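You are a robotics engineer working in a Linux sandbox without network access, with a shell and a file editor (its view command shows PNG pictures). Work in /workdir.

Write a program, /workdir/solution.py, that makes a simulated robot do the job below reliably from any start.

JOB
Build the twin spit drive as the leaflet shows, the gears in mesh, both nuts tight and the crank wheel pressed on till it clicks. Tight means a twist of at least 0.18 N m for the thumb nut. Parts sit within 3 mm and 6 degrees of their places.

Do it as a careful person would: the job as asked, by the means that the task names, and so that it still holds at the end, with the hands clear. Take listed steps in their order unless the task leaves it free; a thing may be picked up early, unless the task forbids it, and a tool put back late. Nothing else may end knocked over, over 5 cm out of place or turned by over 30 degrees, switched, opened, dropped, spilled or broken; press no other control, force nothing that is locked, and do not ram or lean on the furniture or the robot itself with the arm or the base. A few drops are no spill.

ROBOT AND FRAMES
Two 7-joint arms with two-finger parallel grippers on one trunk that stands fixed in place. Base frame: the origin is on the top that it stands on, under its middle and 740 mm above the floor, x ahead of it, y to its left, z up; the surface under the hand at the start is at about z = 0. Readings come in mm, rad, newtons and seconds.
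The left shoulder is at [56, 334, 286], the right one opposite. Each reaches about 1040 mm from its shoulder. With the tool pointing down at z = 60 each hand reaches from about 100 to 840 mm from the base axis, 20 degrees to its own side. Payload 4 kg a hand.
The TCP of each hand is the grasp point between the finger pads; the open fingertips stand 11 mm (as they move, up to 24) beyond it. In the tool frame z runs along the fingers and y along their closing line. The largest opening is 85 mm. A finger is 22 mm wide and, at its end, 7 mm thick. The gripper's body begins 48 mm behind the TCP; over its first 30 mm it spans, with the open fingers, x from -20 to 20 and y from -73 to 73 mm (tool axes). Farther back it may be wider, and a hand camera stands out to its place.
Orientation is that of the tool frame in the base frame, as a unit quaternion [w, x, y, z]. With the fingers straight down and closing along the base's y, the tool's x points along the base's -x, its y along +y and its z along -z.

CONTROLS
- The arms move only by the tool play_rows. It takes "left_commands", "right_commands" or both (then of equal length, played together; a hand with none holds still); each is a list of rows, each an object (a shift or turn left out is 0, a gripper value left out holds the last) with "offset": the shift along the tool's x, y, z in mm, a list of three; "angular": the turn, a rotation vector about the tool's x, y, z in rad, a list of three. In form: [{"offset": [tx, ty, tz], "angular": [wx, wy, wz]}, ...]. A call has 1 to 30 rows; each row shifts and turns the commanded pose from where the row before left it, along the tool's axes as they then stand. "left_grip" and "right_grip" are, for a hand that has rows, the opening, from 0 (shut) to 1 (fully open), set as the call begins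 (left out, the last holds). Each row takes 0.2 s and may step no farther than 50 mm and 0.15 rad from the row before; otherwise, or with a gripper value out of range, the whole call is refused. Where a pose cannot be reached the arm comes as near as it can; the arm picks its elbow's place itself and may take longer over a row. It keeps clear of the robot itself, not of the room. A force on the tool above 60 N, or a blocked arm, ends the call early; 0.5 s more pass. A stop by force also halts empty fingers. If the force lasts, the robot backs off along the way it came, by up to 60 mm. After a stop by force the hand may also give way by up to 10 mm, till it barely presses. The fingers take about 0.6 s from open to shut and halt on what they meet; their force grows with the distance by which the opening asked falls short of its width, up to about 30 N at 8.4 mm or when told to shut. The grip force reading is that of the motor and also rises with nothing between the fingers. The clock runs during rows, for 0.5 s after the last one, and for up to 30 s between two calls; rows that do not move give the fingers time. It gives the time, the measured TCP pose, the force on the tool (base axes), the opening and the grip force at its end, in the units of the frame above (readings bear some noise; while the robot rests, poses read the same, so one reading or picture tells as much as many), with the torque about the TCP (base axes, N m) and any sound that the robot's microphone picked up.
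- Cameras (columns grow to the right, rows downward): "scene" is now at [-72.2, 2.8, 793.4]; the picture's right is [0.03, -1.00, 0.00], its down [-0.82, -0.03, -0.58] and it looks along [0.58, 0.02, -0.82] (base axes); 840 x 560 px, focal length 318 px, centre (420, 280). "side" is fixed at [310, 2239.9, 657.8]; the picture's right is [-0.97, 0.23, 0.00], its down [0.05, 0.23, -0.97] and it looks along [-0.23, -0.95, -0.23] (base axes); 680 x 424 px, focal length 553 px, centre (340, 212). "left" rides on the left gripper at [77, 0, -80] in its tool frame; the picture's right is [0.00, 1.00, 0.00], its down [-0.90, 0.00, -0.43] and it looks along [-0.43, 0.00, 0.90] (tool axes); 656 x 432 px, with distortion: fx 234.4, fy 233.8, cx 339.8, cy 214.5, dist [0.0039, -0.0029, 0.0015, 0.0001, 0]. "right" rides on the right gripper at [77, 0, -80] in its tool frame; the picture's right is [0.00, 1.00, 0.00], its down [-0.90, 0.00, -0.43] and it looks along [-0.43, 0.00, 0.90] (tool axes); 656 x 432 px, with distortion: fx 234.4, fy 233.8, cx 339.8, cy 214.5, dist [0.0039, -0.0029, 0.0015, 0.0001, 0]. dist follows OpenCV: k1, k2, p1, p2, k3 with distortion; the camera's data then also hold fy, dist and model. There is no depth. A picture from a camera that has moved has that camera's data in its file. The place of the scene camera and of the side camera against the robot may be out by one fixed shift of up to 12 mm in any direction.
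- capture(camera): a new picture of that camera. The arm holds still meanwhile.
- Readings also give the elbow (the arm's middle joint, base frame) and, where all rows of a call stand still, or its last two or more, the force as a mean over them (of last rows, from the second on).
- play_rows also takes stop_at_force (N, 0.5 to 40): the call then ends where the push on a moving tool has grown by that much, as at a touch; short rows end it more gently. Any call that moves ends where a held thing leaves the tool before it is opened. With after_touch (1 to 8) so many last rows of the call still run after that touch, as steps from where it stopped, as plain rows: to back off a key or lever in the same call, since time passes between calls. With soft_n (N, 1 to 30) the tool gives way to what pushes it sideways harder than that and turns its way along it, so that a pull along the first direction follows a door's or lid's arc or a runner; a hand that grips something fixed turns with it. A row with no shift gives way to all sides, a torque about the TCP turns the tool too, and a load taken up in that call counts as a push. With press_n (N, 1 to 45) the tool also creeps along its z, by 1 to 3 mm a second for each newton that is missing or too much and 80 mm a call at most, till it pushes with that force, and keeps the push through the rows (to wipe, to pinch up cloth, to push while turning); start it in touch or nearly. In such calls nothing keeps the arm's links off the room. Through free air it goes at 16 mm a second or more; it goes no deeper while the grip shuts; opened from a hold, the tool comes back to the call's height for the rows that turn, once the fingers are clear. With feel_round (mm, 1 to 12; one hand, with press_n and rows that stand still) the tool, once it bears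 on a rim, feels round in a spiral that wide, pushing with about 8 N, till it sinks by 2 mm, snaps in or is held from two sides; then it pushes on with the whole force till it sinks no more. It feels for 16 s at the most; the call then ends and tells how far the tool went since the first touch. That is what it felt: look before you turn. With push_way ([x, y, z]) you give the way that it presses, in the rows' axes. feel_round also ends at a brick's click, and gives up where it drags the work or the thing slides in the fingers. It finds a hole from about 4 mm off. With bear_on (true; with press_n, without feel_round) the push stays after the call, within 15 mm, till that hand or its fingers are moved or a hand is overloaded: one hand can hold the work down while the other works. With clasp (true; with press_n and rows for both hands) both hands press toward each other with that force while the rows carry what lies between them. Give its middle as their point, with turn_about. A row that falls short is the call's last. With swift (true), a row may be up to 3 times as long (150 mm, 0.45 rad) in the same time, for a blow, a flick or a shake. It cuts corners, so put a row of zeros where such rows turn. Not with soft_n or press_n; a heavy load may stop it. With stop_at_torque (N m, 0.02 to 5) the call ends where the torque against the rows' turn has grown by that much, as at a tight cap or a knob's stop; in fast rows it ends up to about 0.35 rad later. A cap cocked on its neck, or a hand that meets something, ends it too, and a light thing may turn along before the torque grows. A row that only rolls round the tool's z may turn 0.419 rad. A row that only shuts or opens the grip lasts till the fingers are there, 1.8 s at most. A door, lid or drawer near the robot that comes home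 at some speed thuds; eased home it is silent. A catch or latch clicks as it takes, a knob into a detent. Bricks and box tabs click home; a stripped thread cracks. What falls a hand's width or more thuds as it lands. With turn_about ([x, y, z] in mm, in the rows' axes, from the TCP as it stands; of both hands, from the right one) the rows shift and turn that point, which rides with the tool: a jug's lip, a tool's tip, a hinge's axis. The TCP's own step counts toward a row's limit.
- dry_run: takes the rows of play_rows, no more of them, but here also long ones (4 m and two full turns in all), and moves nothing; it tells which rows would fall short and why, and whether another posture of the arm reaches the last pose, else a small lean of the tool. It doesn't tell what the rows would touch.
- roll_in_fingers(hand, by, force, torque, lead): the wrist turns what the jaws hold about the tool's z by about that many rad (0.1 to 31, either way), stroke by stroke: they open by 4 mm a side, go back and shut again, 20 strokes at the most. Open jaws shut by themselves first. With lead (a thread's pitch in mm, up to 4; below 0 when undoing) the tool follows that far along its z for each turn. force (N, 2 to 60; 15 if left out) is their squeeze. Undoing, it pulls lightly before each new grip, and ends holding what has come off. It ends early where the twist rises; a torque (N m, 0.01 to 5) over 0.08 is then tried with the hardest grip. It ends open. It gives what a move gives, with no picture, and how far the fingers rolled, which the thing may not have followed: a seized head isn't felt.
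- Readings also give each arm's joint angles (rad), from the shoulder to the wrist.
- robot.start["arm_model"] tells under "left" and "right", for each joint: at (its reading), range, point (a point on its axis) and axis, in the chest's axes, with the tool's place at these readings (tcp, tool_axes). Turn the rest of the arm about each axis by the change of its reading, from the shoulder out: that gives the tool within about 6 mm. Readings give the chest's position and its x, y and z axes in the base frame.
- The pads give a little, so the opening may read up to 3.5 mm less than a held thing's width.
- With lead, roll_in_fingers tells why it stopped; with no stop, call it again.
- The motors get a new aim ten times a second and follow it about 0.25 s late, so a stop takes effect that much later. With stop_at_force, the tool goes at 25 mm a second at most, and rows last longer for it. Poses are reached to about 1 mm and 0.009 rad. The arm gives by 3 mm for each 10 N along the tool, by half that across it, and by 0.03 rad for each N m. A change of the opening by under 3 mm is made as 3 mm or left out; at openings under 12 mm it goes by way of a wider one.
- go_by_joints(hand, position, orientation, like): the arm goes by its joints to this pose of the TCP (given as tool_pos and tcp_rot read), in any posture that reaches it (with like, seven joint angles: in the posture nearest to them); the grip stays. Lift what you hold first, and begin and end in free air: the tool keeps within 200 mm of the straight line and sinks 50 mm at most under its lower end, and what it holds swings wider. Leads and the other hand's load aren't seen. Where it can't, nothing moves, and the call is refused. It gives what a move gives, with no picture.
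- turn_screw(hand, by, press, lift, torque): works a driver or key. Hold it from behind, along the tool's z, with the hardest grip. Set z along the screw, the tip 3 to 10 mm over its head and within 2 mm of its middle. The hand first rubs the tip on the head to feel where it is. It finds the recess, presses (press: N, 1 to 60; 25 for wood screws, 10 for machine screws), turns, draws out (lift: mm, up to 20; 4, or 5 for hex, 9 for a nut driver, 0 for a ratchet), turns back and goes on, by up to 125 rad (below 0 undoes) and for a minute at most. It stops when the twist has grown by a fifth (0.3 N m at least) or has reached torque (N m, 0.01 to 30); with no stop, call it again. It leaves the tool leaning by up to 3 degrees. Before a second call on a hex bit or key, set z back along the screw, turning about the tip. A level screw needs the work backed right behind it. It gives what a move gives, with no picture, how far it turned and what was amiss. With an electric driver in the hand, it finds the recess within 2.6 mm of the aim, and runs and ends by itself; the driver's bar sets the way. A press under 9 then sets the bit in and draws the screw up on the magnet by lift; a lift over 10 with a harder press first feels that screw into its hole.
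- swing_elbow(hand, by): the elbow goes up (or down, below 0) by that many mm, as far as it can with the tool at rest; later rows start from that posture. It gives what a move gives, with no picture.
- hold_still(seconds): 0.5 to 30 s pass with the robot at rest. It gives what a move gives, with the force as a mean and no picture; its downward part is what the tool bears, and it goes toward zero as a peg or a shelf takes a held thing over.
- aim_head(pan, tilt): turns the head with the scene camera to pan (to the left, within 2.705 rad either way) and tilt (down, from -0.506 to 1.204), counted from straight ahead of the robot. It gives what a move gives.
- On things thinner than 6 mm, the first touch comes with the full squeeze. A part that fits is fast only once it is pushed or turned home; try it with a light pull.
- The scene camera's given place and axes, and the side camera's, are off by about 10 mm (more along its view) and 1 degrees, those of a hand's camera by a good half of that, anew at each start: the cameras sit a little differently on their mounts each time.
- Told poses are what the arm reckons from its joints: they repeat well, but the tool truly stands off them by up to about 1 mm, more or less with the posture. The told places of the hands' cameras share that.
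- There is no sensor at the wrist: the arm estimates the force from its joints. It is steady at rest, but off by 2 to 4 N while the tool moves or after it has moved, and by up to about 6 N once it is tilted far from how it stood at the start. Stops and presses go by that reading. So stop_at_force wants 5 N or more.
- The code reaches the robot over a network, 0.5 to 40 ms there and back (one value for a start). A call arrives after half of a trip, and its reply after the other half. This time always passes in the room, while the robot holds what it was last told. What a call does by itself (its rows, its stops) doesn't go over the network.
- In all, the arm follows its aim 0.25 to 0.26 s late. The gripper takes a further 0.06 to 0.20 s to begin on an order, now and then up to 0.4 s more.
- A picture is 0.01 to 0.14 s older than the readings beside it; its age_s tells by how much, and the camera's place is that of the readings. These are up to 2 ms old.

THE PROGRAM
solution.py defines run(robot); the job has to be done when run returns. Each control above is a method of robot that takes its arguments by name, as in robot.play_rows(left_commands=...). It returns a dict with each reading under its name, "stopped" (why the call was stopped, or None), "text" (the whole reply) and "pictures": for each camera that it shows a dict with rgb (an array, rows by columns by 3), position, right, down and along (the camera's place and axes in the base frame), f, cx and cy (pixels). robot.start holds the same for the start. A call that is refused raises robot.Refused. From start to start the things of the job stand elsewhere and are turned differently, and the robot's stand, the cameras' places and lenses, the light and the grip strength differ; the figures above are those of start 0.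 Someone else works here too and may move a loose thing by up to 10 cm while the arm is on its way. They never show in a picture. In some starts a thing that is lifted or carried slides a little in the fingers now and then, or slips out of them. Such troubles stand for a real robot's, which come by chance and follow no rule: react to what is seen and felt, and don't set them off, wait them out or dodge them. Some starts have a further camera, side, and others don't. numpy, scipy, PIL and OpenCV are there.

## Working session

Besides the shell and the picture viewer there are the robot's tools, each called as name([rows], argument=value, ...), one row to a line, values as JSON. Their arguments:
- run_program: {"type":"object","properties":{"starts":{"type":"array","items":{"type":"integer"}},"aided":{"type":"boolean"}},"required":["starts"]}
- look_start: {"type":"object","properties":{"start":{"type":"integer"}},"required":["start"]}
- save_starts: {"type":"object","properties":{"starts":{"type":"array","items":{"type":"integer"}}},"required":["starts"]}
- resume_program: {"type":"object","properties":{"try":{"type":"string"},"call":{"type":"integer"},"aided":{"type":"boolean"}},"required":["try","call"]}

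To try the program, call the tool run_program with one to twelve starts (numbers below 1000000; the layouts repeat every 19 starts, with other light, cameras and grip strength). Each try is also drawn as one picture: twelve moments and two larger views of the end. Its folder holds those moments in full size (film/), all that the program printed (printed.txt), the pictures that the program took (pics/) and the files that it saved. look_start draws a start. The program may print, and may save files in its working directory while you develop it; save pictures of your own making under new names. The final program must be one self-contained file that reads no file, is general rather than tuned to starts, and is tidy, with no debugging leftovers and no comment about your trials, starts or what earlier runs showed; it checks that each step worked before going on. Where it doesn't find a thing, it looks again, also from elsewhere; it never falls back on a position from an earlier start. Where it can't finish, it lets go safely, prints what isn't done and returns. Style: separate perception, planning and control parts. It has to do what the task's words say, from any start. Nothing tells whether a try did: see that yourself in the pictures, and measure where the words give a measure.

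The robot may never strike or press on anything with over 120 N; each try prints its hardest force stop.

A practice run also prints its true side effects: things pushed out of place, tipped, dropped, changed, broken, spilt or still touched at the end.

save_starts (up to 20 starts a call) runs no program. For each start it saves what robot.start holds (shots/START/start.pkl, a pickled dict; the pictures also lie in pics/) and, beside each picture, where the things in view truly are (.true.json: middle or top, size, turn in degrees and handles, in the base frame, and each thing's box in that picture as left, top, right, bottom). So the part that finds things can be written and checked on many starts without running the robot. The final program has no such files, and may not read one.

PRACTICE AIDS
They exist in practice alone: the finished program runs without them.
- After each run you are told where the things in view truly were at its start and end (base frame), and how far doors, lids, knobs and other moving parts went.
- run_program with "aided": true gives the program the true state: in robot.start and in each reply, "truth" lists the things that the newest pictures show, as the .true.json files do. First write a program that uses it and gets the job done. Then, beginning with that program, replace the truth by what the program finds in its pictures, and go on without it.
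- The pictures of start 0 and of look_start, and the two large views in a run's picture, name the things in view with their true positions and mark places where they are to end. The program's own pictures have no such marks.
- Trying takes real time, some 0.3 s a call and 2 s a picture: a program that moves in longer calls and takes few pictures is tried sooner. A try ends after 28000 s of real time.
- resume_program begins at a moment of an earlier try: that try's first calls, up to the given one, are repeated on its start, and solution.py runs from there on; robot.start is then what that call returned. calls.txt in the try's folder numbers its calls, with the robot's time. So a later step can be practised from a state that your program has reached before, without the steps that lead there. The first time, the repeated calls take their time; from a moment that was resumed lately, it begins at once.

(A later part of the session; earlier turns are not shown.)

```bash
cd /workdir; cat src/40_kinematics.py src/41_room.py src/42_plans.py
```

```text
# ======================================================================================
# Planning: the arms' postures, and the room that they need
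# ======================================================================================

class ArmModel:
    """Forward and inverse kinematics of one arm, for many postures at once."""

    def __init__(self, model, chest):
        points = chest(np.array(model["point"] + [model["tcp"]]))
        axes = unit(np.array(model["axis"]) @ chest.R.T)
        tool = chest.R @ np.array(model["tool_axes"]).T
        for i, angle in enumerate(model["at"]):
            back = turn(-axes[i] * angle)
            points[i + 1:] = (points[i + 1:] - points[i]) @ back.T + points[i]
            axes[i + 1:] = axes[i + 1:] @ back.T
            tool = back @ tool
        self.points, self.axes, self.tool = points, axes, turn(turn_vector(tool))
        self.low, self.high = np.array(model["range"]).T
        self.signs = np.sign(axes[:, 1] + axes[:, 2])
        self.shoulder = np.array([*points[0, :2], points[1, 2]])
        self.upper, self.fore, self.hand = np.diff(points[[1, 3, 5, 7], 2])

    def forward(self, q):
        """The joints' points with the TCP last, the joints' axes, and the tool's axes."""
        q = np.atleast_2d(q)
        R = np.broadcast_to(np.eye(3), (len(q), 3, 3))
        points, axes = [np.broadcast_to(self.points[0], (len(q), 3))], []
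        for i in range(7):
            axes.append(R @ self.axes[i])
            R = R @ turn(q[:, i, None] * self.axes[i])
            points.append(points[-1] + R @ (self.points[i + 1] - self.points[i]))
        return np.stack(points, 1), np.stack(axes, 1), R @ self.tool

    def pose(self, q):
        points, _, R = self.forward(q)
        return Pose(points[0, 7], R[0])

    def settle(self, q, p, R, rounds=6):
        """The postures nearest to q that put the tool at p, R, and which of them do so within range."""
        q = np.array(q, float)
        for left in range(rounds, -1, -1):
            points, axes, tool = self.forward(q)
            error = np.concatenate([(p - points[:, 7]) / 300, turn_vector(R @ tool.transpose(0, 2, 1))], 1)
            if not left:
                return q, (norm(error) < 0.004) & (self.margin(q) > 0)
            J = np.concatenate([np.cross(axes, points[:, 7:] - points[:, :7]) / 300, axes], 2)
            step = (J @ np.linalg.solve(J.transpose(0, 2, 1) @ J + 1e-4 * np.eye(6), error[..., None]))[..., 0]
            q += step / np.maximum(1, np.abs(step).max(1, keepdims=True) / 0.4)

    def margin(self, q):
        return np.minimum(q - self.low, self.high - q).min(-1)

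    def room_to_spin(self, q):
        """How far the last joint can turn the tool forward about its z."""
        return self.high[6] - q[6] if self.axes[6] @ self.tool[:, 2] > 0 else q[6] - self.low[6]

    def postures(self, p, R, swivels):
        """All postures for the tool poses p, R with the elbow swung by the swivels from its highest place.
        Returns them with the number of the pose that each belongs to."""
        which = np.repeat(np.arange(len(p)), len(swivels))
        swivel = np.tile(swivels, len(p))[:, None]
        line = p[which] - self.hand * R[which][:, :, 2] - self.shoulder
        near = norm(line) < self.upper + self.fore - 2
        which, swivel, line = which[near], swivel[near], line[near]
        if not len(which):
            return np.zeros((0, 7)), which
        span, along = norm(line)[:, None], unit(line)
        foot = np.minimum((self.upper ** 2 - self.fore ** 2 + span ** 2) / (2 * span), self.upper - 0.1)
        side = unit(np.cross(Z, along))
        out = np.cos(swivel) * np.cross(along, side) + np.sin(swivel) * side
        elbow = foot * along + np.sqrt(self.upper ** 2 - foot ** 2) * out
        upper, fore = unit(elbow), unit(line - elbow)
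        hinge = unit(np.cross(upper, fore))
        bend = np.arccos(np.clip((upper * fore).sum(1), -1, 1))[:, None]
        shoulder = np.stack([np.cross(hinge, upper), hinge, upper], 2)
        wrist = np.stack([np.cross(hinge, fore), hinge, fore], 1) @ R[which] @ self.tool.T
        q = np.concatenate([np.concatenate([a, bend, b], 1)
                            for a in self._ball_angles(shoulder) for b in self._ball_angles(wrist)])
        q, which = wrap(q * self.signs), np.tile(which, 4)
        fit = self.margin(q) > -0.05
        if not fit.any():
            return np.zeros((0, 7)), which[fit]
        q, ok = self.settle(q[fit], p[which[fit]], R[which[fit]], 4)
        return q[ok], which[fit][ok]

    @staticmethod
    def _ball_angles(R):
        """Both sets of z-y-z angles of rotations."""
        first = np.arctan2(R[:, 1, 2], R[:, 0, 2])
        middle = np.arccos(np.clip(R[:, 2, 2], -1, 1))
        last = np.arctan2(R[:, 2, 1], -R[:, 2, 0])
        return np.stack([first, middle, last], 1), np.stack([first + np.pi, -middle, last + np.pi], 1)


def box_points(low, high, spacing):
    """Points on the faces of a box."""
    ticks = [np.linspace(a, b, int(np.ceil((b - a) / spacing)) + 1) for a, b in zip(low, high)]
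    grid = np.stack(np.meshgrid(*ticks), -1).reshape(-1, 3)
    return grid[((grid == grid.min(0)) | (grid == grid.max(0))).any(1)]


HAND_POINTS = np.concatenate([box_points(low, high, 14) for low, high in (
    ((-20, -64, -78), (20, 64, -50)), ((-38, -42, -160), (38, 42, -78)), ((-44, -44, -330), (44, 44, -160)),
    ((54, -23, -110), (100, 23, -68)), ((-63, -25, -137), (-36, 25, -88)), ((40, -48, -195), (88, 48, -135)))])
HAND_BALLS = np.array([[0, 0, -240, 56], [0, 0, -170, 56], [0, 0, -105, 62], [70, 0, -160, 50], [77, 0, -88, 38],
                       [0, 32, -42, 36], [0, -32, -42, 36], [0, 18, 4, 24], [0, -18, 4, 24]], float)
BALL_EXCESS = 8.0       # by how much two sets of balls overstate the robot's bulk
HEAD_POST = np.column_stack([np.linspace([-25, 0, 40], [-75, 0, 820], 12), np.full(12, 55)])


@functools.cache
def finger_points(opening):
    return np.concatenate([box_points(low, high, 3 if high[2] > -10 else 6) for low, high in finger_boxes(opening)])


def placed(points, p, R):
    """Points of the tool frame, for each of many tool poses."""
    return p[:, None] + points @ R.transpose(0, 2, 1)


def arm_balls(model, q):
    """Balls that cover an arm, as centres with the radius last: those of its base, its links and its hand."""
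    points, axes, R = model.forward(q)
    shoulder, elbow, wrist = (points[:, i] for i in (1, 3, 5))
    base = np.linspace(shoulder * [1, 1, 0], shoulder, 5, axis=1)[:, 1:]
    links = np.concatenate([np.linspace(shoulder, elbow, 9, axis=1)[:, 1:], np.linspace(elbow, wrist, 6, axis=1)[:, 1:]], 1)
    bulge = 16 * axes[:, [1] * 4 + [3] * 7 + [5] * 2]
    groups = ((base, [52, 52, 58, 58]), (np.concatenate([links + bulge, links - bulge], 1), 51),
              (placed(HAND_BALLS[:, :3], points[:, 7], R), HAND_BALLS[:, 3]))
    return [np.dstack([centres, np.broadcast_to(radii, centres.shape[:2])]) for centres, radii in groups]


def ball_gaps(balls, others):
    """The least gap between each set of balls and some balls that stand still."""
    gaps = (cdist(others[:, :3], balls[..., :3].reshape(-1, 3)) - others[:, 3:]).min(0)
    return (gaps.reshape(balls.shape[:2]) - balls[..., 3]).min(1)


class ArmSpace:
    """Where one arm may go while the other stands still."""
    SWIVELS = np.array([0, -0.4, 0.4, -0.9, 0.9])

    def __init__(self, model, joints, other_balls, heights, leaflet, shunned=()):
        """shunned: postures from which the work has gone wrong before."""
        self.model, self.joints, self.heights, self.leaflet = model, np.array(joints, float), heights, leaflet
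        self.fixed, self.shunned = np.concatenate([other_balls, HEAD_POST]), shunned

    def arm_room(self, q):
        """How far the arm stays from the leaflet, the table, the rest of the robot and itself."""
        base, links, hand = arm_balls(self.model, q)
        own = np.concatenate([base, links[:, 1:6:2]], 1)
        to_self = (norm(hand[:, :, None, :3] - own[:, None, :, :3]) - hand[..., 3:] - own[:, None, :, 3]).min((1, 2))
        gaps = [np.minimum(ball_gaps(np.concatenate([links, hand], 1), self.fixed), to_self) + BALL_EXCESS,
                links[..., 0].min(1) + 170, (links[..., 2] - links[..., 3]).min(1) - CLUTTER_TOP]
        if self.leaflet is None:
            outer = np.concatenate([links[:, 2:13], links[:, 15:]], 1)
            gaps.append((outer[..., 2] - outer[..., 3]).min(1) - LEAFLET_SHEET[2, 2])
        else:
            gaps.append((leaflet_distance(self.leaflet, links[..., :3]) - links[..., 3]).min(1))
        return np.min(gaps, 0)

    def travel_room(self, q, carried):
        """The room of the arm, and of the hand and what it carries above all that stands on the table."""
        points, _, R = self.model.forward(q)
        moved = placed(np.concatenate([HAND_POINTS[::3], carried]), points[:, 7], R)
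        above = np.minimum(self.heights.room(moved, 22) - 8, moved[..., 2].min(1) - CLUTTER_TOP)
        return np.minimum(self.arm_room(q), above)

    def strain(self, q):
        """How awkward postures are: near a limit, stretched out, low in the elbow or near other things."""
        room, margin = self.arm_room(q), self.model.margin(q)
        cost = (3 * ramp(margin, 0.4, 0.1) + 3 * ramp(np.abs(q[:, 3]), 0.7, 0.2) + 2 * ramp(np.abs(q[:, 5]), 0.4, 0.1)
                + 3 * ramp(room, 45, 8) + (700 - self.model.forward(q)[0][:, 3, 2]) / 250)
        return np.where((room > 8) & (margin > 0.06), cost, np.inf)

    def best_postures(self, p, R, rise):
        """For tool poses that are reached by a straight move from p + rise: the posture there, and its cost."""
        joints, costs = np.zeros((len(p), 7)), np.full(len(p), np.inf)
        q, which = self.model.postures(p, R, self.SWIVELS)
        if len(q):
            above, ok = self.model.settle(q, (p + rise)[which], R[which], 4)
            change = np.abs(above - self.joints)
            cost = np.maximum(self.strain(q), self.strain(above)) + 0.3 * change.max(1) + 0.15 * change[:, :6].sum(1)
            cost += sum(4 * ramp(np.abs(above - posture).max(1), 0.6, 0.2) for posture in self.shunned)
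            cost[~ok | (np.abs(above - q).max(1) > 0.9)] = np.inf
            for i in np.argsort(-cost):
                joints[which[i]], costs[which[i]] = above[i], cost[i]
        return joints, costs

    def route(self, goal, carried, seed=0):
        """Postures that lead to the goal by straight moves of the joints, or None."""
        ends = np.array([self.joints, goal])
        slack = min(0.0, self.travel_room(ends, carried).min() - 1)
        if not seed and self._passable(*ends, carried, slack):
            return [goal]
        points, _, R = self.model.forward(ends)
        nodes, chance = [ends], np.random.default_rng(seed)
        for lift in (0, 40, 100, 180, 260):
            raised, _ = self.model.settle(ends, points[:, 7] + lift * Z, R)
            nodes.append(np.linspace(*raised, 5)[(lift == 0):5 - (lift == 0)])
        nodes.append(np.concatenate(nodes)[chance.integers(0, 25, 250)] + chance.normal(0, 0.45, (250, 7)))
        nodes = np.concatenate(nodes)
        usable = (self.model.margin(nodes) > 0.08) & (self.travel_room(nodes, carried) > slack)
        usable &= chance.random(len(nodes)) > 0.15 * seed
        usable[:2] = True
        nodes = nodes[usable][:110]
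        lengths = np.abs(nodes[:, None] - nodes).max(2) + 0.1 * norm(nodes[:, None] - nodes) + 0.3
        lengths[0, 1] = lengths[1, 0] = 0
        checked = set()
        for _ in range(600):
            before = dijkstra(lengths, indices=1, return_predecessors=True)[1]
            path = [0]
            while path[-1] not in (1, -9999):
                path.append(before[path[-1]])
            if path[-1] != 1:
                return None
            for a, b in itertools.pairwise(path):
                if (a, b) not in checked and not self._passable(nodes[a], nodes[b], carried, slack):
                    lengths[a, b] = lengths[b, a] = 0
                    break
                checked.add((a, b))
            else:
                return list(nodes[path[1:]])
        return None

    def _passable(self, a, b, carried, slack):
        q = np.linspace(a, b, int(norm(b - a) / 0.07) + 3)
        tcp = self.model.forward(q)[0][:, 7]
        strays = norm(tcp - np.linspace(tcp[0], tcp[-1], len(q))).max() > 160
        sinks = tcp[:, 2].min() < tcp[[0, -1], 2].min() - 35
        return not strays and not sinks and self.travel_room(q, carried).min() > slack


# ======================================================================================
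# Planning: grips, places and views
# ======================================================================================

SPINS = np.linspace(0, 2 * np.pi, 24, endpoint=False)
PITCHES = np.radians([0, 12, -12, 24, -24, 36, -36, 45, -45, 55, 65])
STEEP_PITCHES = tuple(np.radians([70, 80, 90, -60, -75]))
CARRY_HEIGHT = 88.0


@dataclass
class Approach:
    """A tool pose, and the place and posture from which a straight move leads to it."""
    hand: str
    tool: Pose
    hover: Pose
    joints: np.ndarray
    opening: float
    cost: float


@functools.cache
def grips(kind):
    """The ways to hold a kind of part, each as the tool's pose in the part's frame before any spin, with a cost.
    The part's axis crosses the pads' ends, or with a steep pitch their sides."""
    found, tip = [], fingertip(kind.width)
    for pitch, (rank, level), side in itertools.product(PITCHES, enumerate(kind.grip_levels), (-6, 0, 4)):
        crossing = level + (11 + side) * abs(np.sin(pitch))
        contact = min(kind.grip_top - max(crossing, 0), (11 - side) / max(abs(np.sin(pitch)), 1e-6))
        if contact > 5.5 and abs(pitch) >= (0.3, 0.0, 0.7)[np.sign(side) + 1]:
            R = pointing_down(0.0, pitch)
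            found.append((Pose(Z * crossing - R @ [side * np.sign(pitch), 0, tip], R),
                          3 * abs(pitch) + 0.4 * rank + 1.5 * ramp(contact, 11, 5)))
    for pitch, (rank, level) in itertools.product(STEEP_PITCHES * (kind is not BRIDGE), enumerate(kind.grip_levels[:2])):
        R = pointing_down(0.0, pitch)
        found.append((Pose(Z * level - R @ [-11 * np.sign(pitch), 0, tip - 4], R), 3 * abs(pitch) + 0.4 * rank + 1))
    near = np.concatenate([HAND_POINTS, finger_points(round(kind.width + 8))])
    return [(tool, cost) for tool, cost in found if kind.shape.distance(tool(near)).min() > 1.0]


def other(hand):
    return HANDS[1 - HANDS.index(hand)]


def way_out(R):
    """The steepest way up that lies in the plane of the pads, for one or more sets of tool axes."""
    return unit(Z - R[..., 1] * R[..., 2, 1:2])


def wiggle(kind, tool, held, reach):
    """Tool poses that take a held part round two small circles, twist it to and fro, and bring it back."""
    centre = (tool @ held).p
    twist = 0.11 * kind.period * reach if kind.teeth else reach / 110 * (kind is BRIDGE)
    turns = [(reach * heading(angle), turn(Z * twist * np.sin(1.5 * angle))) for angle in np.arange(24) * np.pi / 6]
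    return [Pose(centre + shift + R @ (tool.p - centre), R @ tool.R) for shift, R in turns] + [tool] * 4


def stacked(poses):
    return np.array([pose.p for pose in poses]), np.array([pose.R for pose in poses])


class Planner:
    """Chooses hands, grips and views for the table as it is known. One arm works while the other rests."""

    def __init__(self, models, table, joints):
        """joints(hand) gives an arm's present posture."""
        self.models, self.table, self.joints, self.rests = models, table, joints, {}
        self.shunned = []

    def space(self, hand, heights, other_joints=None):
        balls = arm_balls(self.models[other(hand)], self.rest(other(hand)) if other_joints is None else other_joints)
        return ArmSpace(self.models[hand], self.joints(hand), np.concatenate(balls, 1)[0], heights, self.table.leaflet,
                        [approach.joints for approach in self.shunned if approach.hand == hand])

    def rest(self, hand):
        """A posture high up and out to the arm's own side."""
        if hand not in self.rests:
            model = self.models[hand]
            place = np.array([330, 560 * np.sign(model.shoulder[1]), 370])
            space = ArmSpace(model, self.joints(hand), np.zeros((0, 4)), None, None)
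            p, R = stacked([Pose(place, pointing_down(yaw)) for yaw in SPINS])
            joints, costs = space.best_postures(p, R, 0 * p)
            self.rests[hand] = joints[costs.argmin()]
        return self.rests[hand]

    def route(self, hand, goal, carried, seed):
        return self.space(hand, self.table.heights(), self.joints(other(hand))).route(goal, carried, seed)

    def _rate(self, hand, heights, tools, width, openings, lowest):
        """Approaches for tool poses at which the fingers work at that width and open wider on the way.
        lowest: the height of the lowest point of the fingers or of their load at each pose."""
        p, R = stacked(tools)
        ways = way_out(R)
        costs, chosen = np.full(len(p), np.inf), np.zeros(len(p))
        level = np.flatnonzero(ways[:, 2] > 0.88)
        for extra, opening in zip((0.0, 1.2), openings):
            cost = np.full(len(p), np.inf)
            cost[level] = extra + self._finger_cost(heights, p[level], R[level], ways[level], width, opening)
            costs, chosen = np.minimum(costs, cost), np.where(cost < costs, opening, chosen)
        fit = np.flatnonzero(np.isfinite(costs))
        rise = ways * (np.maximum(CARRY_HEIGHT - lowest, 35) / ways[:, 2].clip(0.5))[:, None]
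        for share in (0, 0.5, 1):
            fit = fit[heights.room(placed(HAND_POINTS, p[fit] + share * rise[fit], R[fit]), 10) > 4]
        joints, strain = self.space(hand, heights).best_postures(p[fit], R[fit], rise[fit])
        approaches = [None] * len(p)
        for i, q, more in zip(fit, joints, strain):
            if np.isfinite(more):
                approaches[i] = Approach(hand, tools[i], tools[i].shifted(rise[i]), q, chosen[i], costs[i] + more)
        return approaches

    @staticmethod
    def _finger_cost(heights, p, R, ways, width, opening):
        points = np.concatenate([finger_points(round(w)) for w in (width, opening)])
        points = placed(points[points[:, 2] > -30], p, R)
        sweeps = (0,) if ways[:, 2].min(initial=1) > 0.999 else (0, 12, 28)
        tight, near, wide = (np.min([heights.room(points + s * ways[:, None], margin) for s in sweeps], 0)
                             for margin in (1, 3, 6))
        return np.where(tight > 1.2, 3.0 * (near < 1.2) + 1.0 * (wide < 1.2), np.inf)

    def _setdowns(self, hand, heights, kind, held, seats):
        """Approaches that bring a part, held in each of several ways, to each of the seats."""
        tools = [seat @ hold.inverse() for hold in held for seat in seats]
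        lowest = np.tile([seat.p[2] - 4 for seat in seats], len(held))
        found = self._rate(hand, heights, tools, kind.width, (kind.width + 12, kind.width + 7), lowest)
        return [min(filter(None, found[i:i + len(seats)]), key=lambda a: a.cost, default=None)
                for i in range(0, len(found), len(seats))]

    def place(self, hand, kind, held, seats):
        """The best way to set a held part on one of the seats, or None."""
        return self._setdowns(hand, self.table.heights(), kind, [held], seats)[0]

    def pick(self, thing, seats):
        """The best grip on a part from which it can be set on one of the seats, or None."""
        kind, heights, best = thing.kind, self.table.heights(thing), None
        faces = [thing.pose] + [thing.pose @ kind.flip] * (kind.reversible and thing.pose.tilt > 1.0)
        spins = (0, np.pi) if kind is BRIDGE else SPINS
        for hand in HANDS:
            for steepest, flattest in ((0.01, -1.0), (0.45, 0.01), (np.pi, 0.45)):
                options = [(tool, cost) for tool, cost in grips(kind)
                           if flattest < np.arccos(np.clip(-tool.R[2, 2], -1, 1)) <= steepest + 1e-6]
                if not options or (best and best.cost < min(cost for _, cost in options)):
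                    continue
                setdowns = self._setdowns(hand, heights, kind, [tool.inverse() for tool, _ in options], seats)
                tries = [(face.spun(spin) @ tool, cost + setdown.cost) for (tool, cost), setdown in zip(options, setdowns)
                         if setdown for face in faces for spin in spins]
                tries = [(tool, cost) for tool, cost in tries if tool.R[2, 2] < -0.35]
                if not tries:
                    continue
                lowest = np.full(len(tries), thing.corners[:, 2].min())
                found = self._rate(hand, heights, [tool for tool, _ in tries], kind.width,
                                   (kind.width + 18, kind.width + 10), lowest)
                for approach, (tool, cost) in zip(found, tries):
                    if approach:
                        approach.cost += cost + 1.5 * np.arccos(min(1.0, -tool.R[2, 2])) + 4 * abs(tool.R[2, 1])
                        best = approach if best is None or approach.cost < best.cost else best
        return best

    def restage(self, thing, seats):
        """A grip on a part, and poses on a free place to leave it in, from which it can be brought to a seat."""
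        for place in free_places(self.table, thing.kind, thing)[:5]:
            for poses in resting_poses(thing.kind, place):
                approach = self.pick(thing, poses)
                if approach and self.pick(Thing(thing.kind, poses[0]).righted(), seats):
                    return approach, poses
        return None, None

    def touch(self, tools, opening, part):
        """The best of several tool poses for working on a part with empty fingers at that opening, or None."""
        heights = self.table.heights(part)
        lowest = np.array([tool.p[2] - 45 for tool in tools])
        found = [a for hand in HANDS for a in self._rate(hand, heights, tools, opening, (opening,), lowest)]
        return min(filter(None, found), key=lambda a: a.cost, default=None)

    def look(self, cameras, points, distances, used=()):
        """Where one of the hands' cameras sees most of the points, from another side than the used places.
        cameras: a view by each of those hands."""
        heights, centre, best = self.table.heights(), (points.min(0) + points.max(0)) / 2, None
        tools, costs = [], []
        for yaw, pitch, aside, far in itertools.product(
                SPINS[::2], (0, 0.3, -0.3, -0.6, 0.6), (0, -0.4, 0.4), distances):
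            R = pointing_down(yaw, pitch)
            aim = R @ unit([-0.1, aside, 1])
            tools.append(Pose(centre - far * aim - R @ CAMERA_MOUNT.p, R))
            alike = [ramp(norm(aim - unit(centre - eye)), 0.55, 0.15) for eye in used]
            costs.append(4 * (1 + aim[2]) + 0.5 * abs(pitch) + 2.5 * np.log(far / distances[0]) + 4 * sum(alike))
        p, R = stacked(tools)
        hand_points = placed(np.concatenate([HAND_POINTS[::3], finger_points(85)[::9]]), p, R)
        free = np.flatnonzero((heights.room(hand_points, 22) > 20) & (hand_points[..., 2].min(1) > CARRY_HEIGHT))
        for hand, camera in cameras.items():
            cost = np.array([costs[i] + 20 * (1 - camera.would_show(tools[i], points).mean()) for i in free])
            order = np.argsort(cost)[:200]
            chosen = free[order]
            joints, strain = self.space(hand, heights).best_postures(p[chosen], R[chosen], 0 * p[chosen])
            for i, q, total in zip(chosen, joints, cost[order] + strain):
                if np.isfinite(total) and (best is None or total < best.cost):
                    best = Approach(hand, tools[i], tools[i], q, 85.0, total)
        return best
```

```bash
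cd /workdir; cat src/43_steps.py src/50_rig.py src/51_arms.py
```

```text
# ======================================================================================
# Planning: the leaflet's steps
# ======================================================================================

@dataclass(eq=False)
class Seat:
    """A place on the plate, and the kind of part that goes there."""
    kind: Kind
    spot: tuple
    foot: float             # the height of the part's foot once it is home
    entry: float            # the top of the pin, stud or shaft that it goes onto
    rest: float             # how far above its home it comes to rest, before it is screwed or pressed on


SEATS = [Seat(kind, spot, *heights) for kind, spots, *heights in (
    (DRIVE_GEAR, [DRIVE_PIN], PLATE_TOP + 0.5, PIN_TOP, 0.0),
    (SPIT_GEAR, SPIT_PINS, PLATE_TOP + 0.8, PIN_TOP, 0.0),
    (IDLER, IDLER_PINS, PLATE_TOP, PIN_TOP, 0.0),
    (SLEEVE, STUDS, PLATE_TOP, STUD_TOP, 0.0),
    (BRIDGE, [DRIVE_PIN], 40.3, SHAFT_TOP, 0.0),
    (NUT, STUDS, 48.0, STUD_TOP, 8.0),
    (CRANK, [DRIVE_PIN], 53.0, SHAFT_TOP, 1.3)) for spot in spots]


def meshed(gear, kind, place):
    """The pose at a place in which a gear of that kind meshes with a given gear."""
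    bearing = azimuth(place - gear.pose.p)
    phase = gear.kind.teeth * (bearing - gear.pose.yaw)
    return Pose(place, turn(Z * (bearing + np.pi - (np.pi - phase) / kind.teeth)))


def home_pose(table, seat, plate):
    """A part's pose on its seat, and the turn after which it fits again, which is 0 if any turn does.
    A spit gear is turned so that the idler will find room between its teeth and those of the drive gear."""
    kind, pose = seat.kind, plate @ Pose([*seat.spot, seat.foot])
    if kind not in (SPIT_GEAR, IDLER):
        return pose, np.pi * (kind is BRIDGE)
    gears = [part for part in table.parts if part.fitted and part.kind.teeth]
    if kind is SPIT_GEAR:
        pin = min((plate([*pin, PLATE_TOP]) for pin in IDLER_PINS), key=lambda pin: norm(pin - pose.p))
        gears = [Thing(IDLER, meshed(gear, IDLER, pin)) for gear in gears if gear.kind is DRIVE_GEAR]
    turns = [meshed(gear, kind, pose.p) for gear in gears if 35 < norm(gear.pose.p - pose.p) < 55] or [pose]
    return turns[0].spun(wrap(turns[-1].yaw - turns[0].yaw, kind.period) / 2), kind.period


def all_turns(pose, period=0.0):
    return [pose.spun(angle) for angle in (np.arange(0, 2 * np.pi - 0.01, period) if period else SPINS)]


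def free_places(table, kind, without=None):
    """Bare places between the plate and the boards where a part can be set down and taken again; the nearest first."""
    corners = np.concatenate([thing.corners for thing in [table.plate] + table.boards])
    grid = TopMap(corners.min(0)[:2], corners.max(0)[:2], 10, 0)
    heights, points, places = table.heights(without), grid.points[grid.within(corners) > 0], []
    points[:, 2] = heights.under(points, 0)
    rim = points[:, None] + min(kind.radius + 6, 40) * heading(SPINS)
    level = (heights.under(rim, 0).min(1) == points[:, 2]) & (points[:, 2] <= BOARD_TOP)
    for margin in (40, 28, 18):
        bare = points[level & (heights.under(points, min(round(kind.radius) + margin, 80)) == points[:, 2])]
        for point in sorted(bare, key=lambda point: norm(point - table.plate.pose.p)):
            if all(norm(point - place) > 60 for place in places):
                places.append(point)
    return places


def resting_poses(kind, place):
    """Groups of poses in which a part may be left at a place: upright; a sleeve also on its side;
    a wheel also leaning to either side, from where it falls back onto its foot."""
    def tipped(angle, yaws):
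        pose = Pose(-turn(Y * angle) @ kind.body, turn(Y * angle))
        return [Pose(place).spun(yaw) @ pose.raised(-pose(kind.shape.corners)[:, 2].min()) for yaw in yaws]

    groups = [all_turns(Pose(place))]
    if kind is SLEEVE:
        groups += [tipped(np.pi / 2, (yaw, yaw + np.pi)) for yaw in SPINS[:12:3]]
    elif kind is not BRIDGE:
        groups += [tipped(angle, SPINS) + tipped(-angle, SPINS) for angle in (0.4, 0.75)]
    return groups


# ======================================================================================
# Control: the robot's motions
# ======================================================================================

class Mishap(Exception):
    """Something went otherwise than planned; the step may be tried again."""


class Refusal(Mishap):
    """The robot can't go where it was meant to; it stands safely where it is."""


class Rig:
    """The robot's controls, with its latest readings."""

    def __init__(self, robot):
        self.robot, self.readings, self.sounds = robot, dict(robot.start), ""
        chest = Pose(robot.start["chest position"], np.transpose(robot.start["chest axes"]))
        self.models = {hand: ArmModel(robot.start["arm_model"][hand], chest) for hand in HANDS}
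        self.lenses = {camera: Lens() for camera in robot.start["pictures"]}
        self.first_views = {camera: self._view(camera, picture) for camera, picture in robot.start["pictures"].items()}

    def call(self, control, **arguments):
        try:
            reply = getattr(self.robot, control)(**arguments)
        except self.robot.Refused as refusal:
            raise Refusal(f"{control} was refused: {refusal}") from refusal
        self.readings.update(reply)
        self.sounds += str(reply.get("heard") or "")
        return reply

    def tool(self, hand):
        w, x, y, z = self.readings[f"{hand}_tcp_rot"]
        return Pose(self.readings[f"{hand}_tool_pos"], Rotation.from_quat([x, y, z, w]).as_matrix())

    def joints(self, hand):
        return np.array(self.readings[f"{hand}_joint angles"])

    def opening(self, hand):
        return self.readings[f"{hand}_grip_width"]

    def twist(self, hand):
        """The torque against a turn of the tool about its z."""
        return -float(self.tool(hand).axis @ self.readings[f"{hand}_moment"])

    def _view(self, camera, picture):
        return View(picture, self.lenses[camera], self.opening(camera) if camera in HANDS else None)

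    def look(self, camera):
        return self._view(camera, self.call("capture", camera=camera)["pictures"][camera])

    def swing(self, hand, joints, tool=None):
        """Goes to a posture by the joints; tool is the exact pose wanted there."""
        tool = tool or self.models[hand].pose(joints)
        x, y, z, w = Rotation.from_matrix(tool.R).as_quat().tolist()
        reply = self.call("go_by_joints", hand=hand, position=tool.p.tolist(), orientation=[w, x, y, z], like=joints.tolist())
        if reply["stopped"]:
            raise Mishap(f"the {hand} arm was stopped on its way: {reply['stopped']}")

    def glide(self, hand, *stops, step=25.0, opening=None, **options):
        """Moves the tool in straight lines through the stops. Returns the last reply."""
        path = [self.tool(hand)]
        for stop in stops:
            distance, angle = path[-1].gap(stop)
            count = int(max(distance / step, angle / 0.12)) + 1
            path += [path[-1].towards(stop, (k + 1) / count) for k in range(count)]
        steps = [a.inverse() @ b for a, b in itertools.pairwise(path)]
        rows = [{"offset": s.p.tolist(), "angular": turn_vector(s.R).tolist()} for s in steps]
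        rows += [{}] * (not options or not rows)
        if opening is not None:
            options[f"{hand}_grip"] = float(np.clip(opening / FULL_OPENING, 0, 1))
        for first in range(0, len(rows), 30):
            reply = self.call("play_rows", **{f"{hand}_commands": rows[first:first + 30]}, **options)
            if reply["stopped"]:
                break
        return reply

    def grip(self, hand, opening):
        self.glide(hand, opening=opening)

    def spin(self, hand, angle):
        """Turns the tool about its z, and lets it come to rest."""
        count = int(abs(angle) / 0.2) + 1
        self.call("play_rows", **{f"{hand}_commands": [{"angular": [0, 0, float(angle) / count]}] * count + [{}]})


@dataclass
class Load:
    """A part in the fingers: its pose in the tool's frame, and the pose in which it lay before."""
    hand: str
    kind: Kind
    held: Pose
    origin: Pose


class Arms:
    """Moves one arm at a time along planned routes, and keeps track of what it holds."""

    def __init__(self, rig, table):
        self.rig, self.table, self.planner = rig, table, Planner(rig.models, table, rig.joints)
        self.load, self.latest = None, None

    def carried(self, hand):
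        """Points of the fingers and of their load, in the tool's frame."""
        points = finger_points(round(self.rig.opening(hand)))[::9]
        if self.load and self.load.hand == hand:
            points = np.concatenate([points, self.load.held(self.load.kind.shape.corners[::5])])
        return points

    @property
    def held_part(self):
        return Thing(self.load.kind, self.rig.tool(self.load.hand) @ self.load.held)

    def check_load(self):
        """Raises a mishap if the fingers have lost their load."""
        if self.load and self.rig.opening(self.load.hand) < self.load.kind.width - 5:
            self.drop("has slipped out of the fingers")

    def drop(self, why):
        kind, self.table.last_known[self.load.kind] = self.load.kind, self.held_part.centre
        self.load = None
        raise Mishap(f"the {kind.name} {why}")

    def reach(self, approach, opening=None):
        """Brings a hand to the start of an approach, after the other has made way."""
        self.latest = approach
        self.park(other(approach.hand))
        self.rise(approach.hand)
        if opening is not None and abs(self.rig.opening(approach.hand) - opening) > 2:
            self.rig.grip(approach.hand, opening)
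        self.travel(approach.hand, approach.joints, approach.hover)

    def shun_latest(self):
        """Makes the planner prefer other ways to the one that was taken last."""
        self.planner.shunned += filter(None, [self.latest])
        self.latest = None

    def park(self, hand):
        rest = self.planner.rest(hand)
        if np.abs(self.rig.joints(hand) - rest).max() > 0.25:
            self.rise(hand)
            self.travel(hand, rest)

    def rise(self, hand):
        """Lifts the hand, in the plane of its pads, till the fingers and their load are above all the work."""
        tool = self.rig.tool(hand)
        missing = CARRY_HEIGHT - tool(self.carried(hand))[:, 2].min()
        if missing > 8:
            way = way_out(tool.R)
            self.glide(hand, tool.shifted(way * min(missing, 20)), tool.shifted(way * missing / way[2]), step=15)

    def travel(self, hand, joints, tool=None):
        for seed in range(5):
            route = self.planner.route(hand, joints, self.carried(hand), seed)
            if route and self._follow(hand, route, tool):
                return
        raise Refusal(f"the {hand} arm finds no way")

    def _follow(self, hand, route, tool):
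        """Goes along a route. Returns whether the robot took every leg of it."""
        for posture in route:
            try:
                self.rig.swing(hand, posture, tool if posture is route[-1] else None)
            except Refusal:
                return False
            finally:
                self.check_load()
        return True

    def glide(self, hand, *stops, **options):
        reply = self.rig.glide(hand, *stops, **options)
        self.check_load()
        return reply

    def lower(self, hand, *stops, beyond=0.0, step=4.0):
        """Moves through the stops, and some way down beyond the last, till the tool meets something.
        Returns how far above the last stop it then is."""
        self.glide(hand, *stops[:-1], stops[-1].raised(-beyond), step=step, stop_at_force=8)
        return self.rig.tool(hand).p[2] - stops[-1].p[2]

    def press(self, hand, force, *stops):
        """Pushes straight down with a force, while the tool goes through the stops or else stands still."""
        tool = self.rig.tool(hand)
        return self.glide(hand, *(stops or [tool] * 6), press_n=force, push_way=(-Z @ tool.R).tolist())


class Scout:
    """Takes the pictures that the table is read from."""

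    def __init__(self, rig, table, arms):
        self.rig, self.table, self.arms = rig, table, arms
        self.cameras = {hand: rig.first_views[hand] for hand in HANDS}

    def view_of(self, points, distances, earlier=(), hands=HANDS):
        """A hand's view of some points from another side than the earlier ones, or None."""
        cameras = {hand: self.cameras[hand] for hand in hands}
        approach = self.arms.planner.look(cameras, points, distances, [view.pose.p for view in earlier])
        if approach is None:
            return None
        try:
            self.arms.reach(approach, FULL_OPENING)
        except Mishap as mishap:
            print(f"A view is left out: {mishap}.")
            self.arms.shun_latest()
            return None
        return self.rig.look(approach.hand)

    def views_of(self, points, distances, count, earlier=(), hands=HANDS):
        views = list(earlier)
        for _ in range(count):
            views += filter(None, [self.view_of(points, distances, views, hands)])
        return views

    def get_bearings(self):
        """Finds the plate, the boards and the leaflet, and calibrates the hands' cameras on the bare plate."""
        views = list(self.rig.first_views.values())
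        for view in self._wider_views():
            views += filter(None, [view])
            if self.table.spot(views):
                break
        else:
            raise Mishap("the plate, the two boards and the leaflet were not all found")
        for hand in HANDS:
            self._calibrate(hand)

    def _wider_views(self):
        """Nothing at first; then views past the plate, where the leaflet may stand, and at last of all the table."""
        yield None
        spots = [[x, y, 0] for x in (500, 250) for y in (0, 350, -350)]
        if self.table.plate and len(self.table.boards) == 2:
            aside = 230 * np.cross(Z, unit(self.table.boards[0].pose.p - self.table.boards[1].pose.p))
            spots = [self.table.plate.pose.p + aside, self.table.plate.pose.p - aside] + spots
        for number, spot in enumerate(np.array(spots, float)):
            yield self.view_of(box_corners(spot - [200, 200, 0], spot + 200), (450, 550))
            if number == 1:
                for hand in HANDS:
                    self.arms.park(hand)
                yield self.rig.look("scene")

    def _calibrate(self, hand):
        views = []
        for count in (2, 1, 1, 1):
            views = self.views_of(self.table.plate.pose(PLATE_OUTLINE.corners[::4]), (190, 230, 280), count, views, [hand])
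            pose, score = calibrate(views[::-1][:3], self.table.plate.pose) if views else (None, 0.0)
            if score > 0.5:
                self.table.plate.pose = pose
                return
        raise Mishap(f"the {hand} hand's camera does not make out the plate")

    def survey_boards(self):
        """Finds the parts on and about the boards."""
        for board in sorted(self.table.boards, key=lambda board: board.pose.p[1]):
            points = board.pose(box_points((-165, -125, 15), (165, 125, 15), 40))
            views = self.views_of(points, (250, 290, 340), 3)
            if views:
                read = read_board(views, board.pose)
                board.kind, board.pose = read.kind, read.pose
            for kind in BOARD_PARTS[board.kind]:
                self.table.last_known[kind] = board.pose.p
                self.table.find(views, kind, board.pose(box_corners((-175, -135, 0), (175, 135, 10))))

    def seek(self, kind):
        """Looks for a part that is not where it was: round its last known place, then farther and farther off."""
        centre = self.table.last_known.get(kind, self.table.plate.pose.p) * [1, 1, 0]
        spots = [centre] + [centre + far * heading(angle) for far, step in ((210, 4), (420, 2)) for angle in SPINS[::step]]
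        half = 150 + 100 * (kind is BRIDGE)
        for spot in spots:
            points, views = spot + box_points((-half, -half, 15), (half, half, 15), 50), []
            for count in (2, 1)[:2 if spot is centre else 1] if spot[0] > 0 and norm(spot) < 1000 else ():
                views = self.views_of(points, (260, 300, 360), count, views)
                self.table.find(views, kind, points, tumbled=True)
                if self.table.loose(kind):
                    return
        raise Mishap(f"no {kind.name} was found")
```

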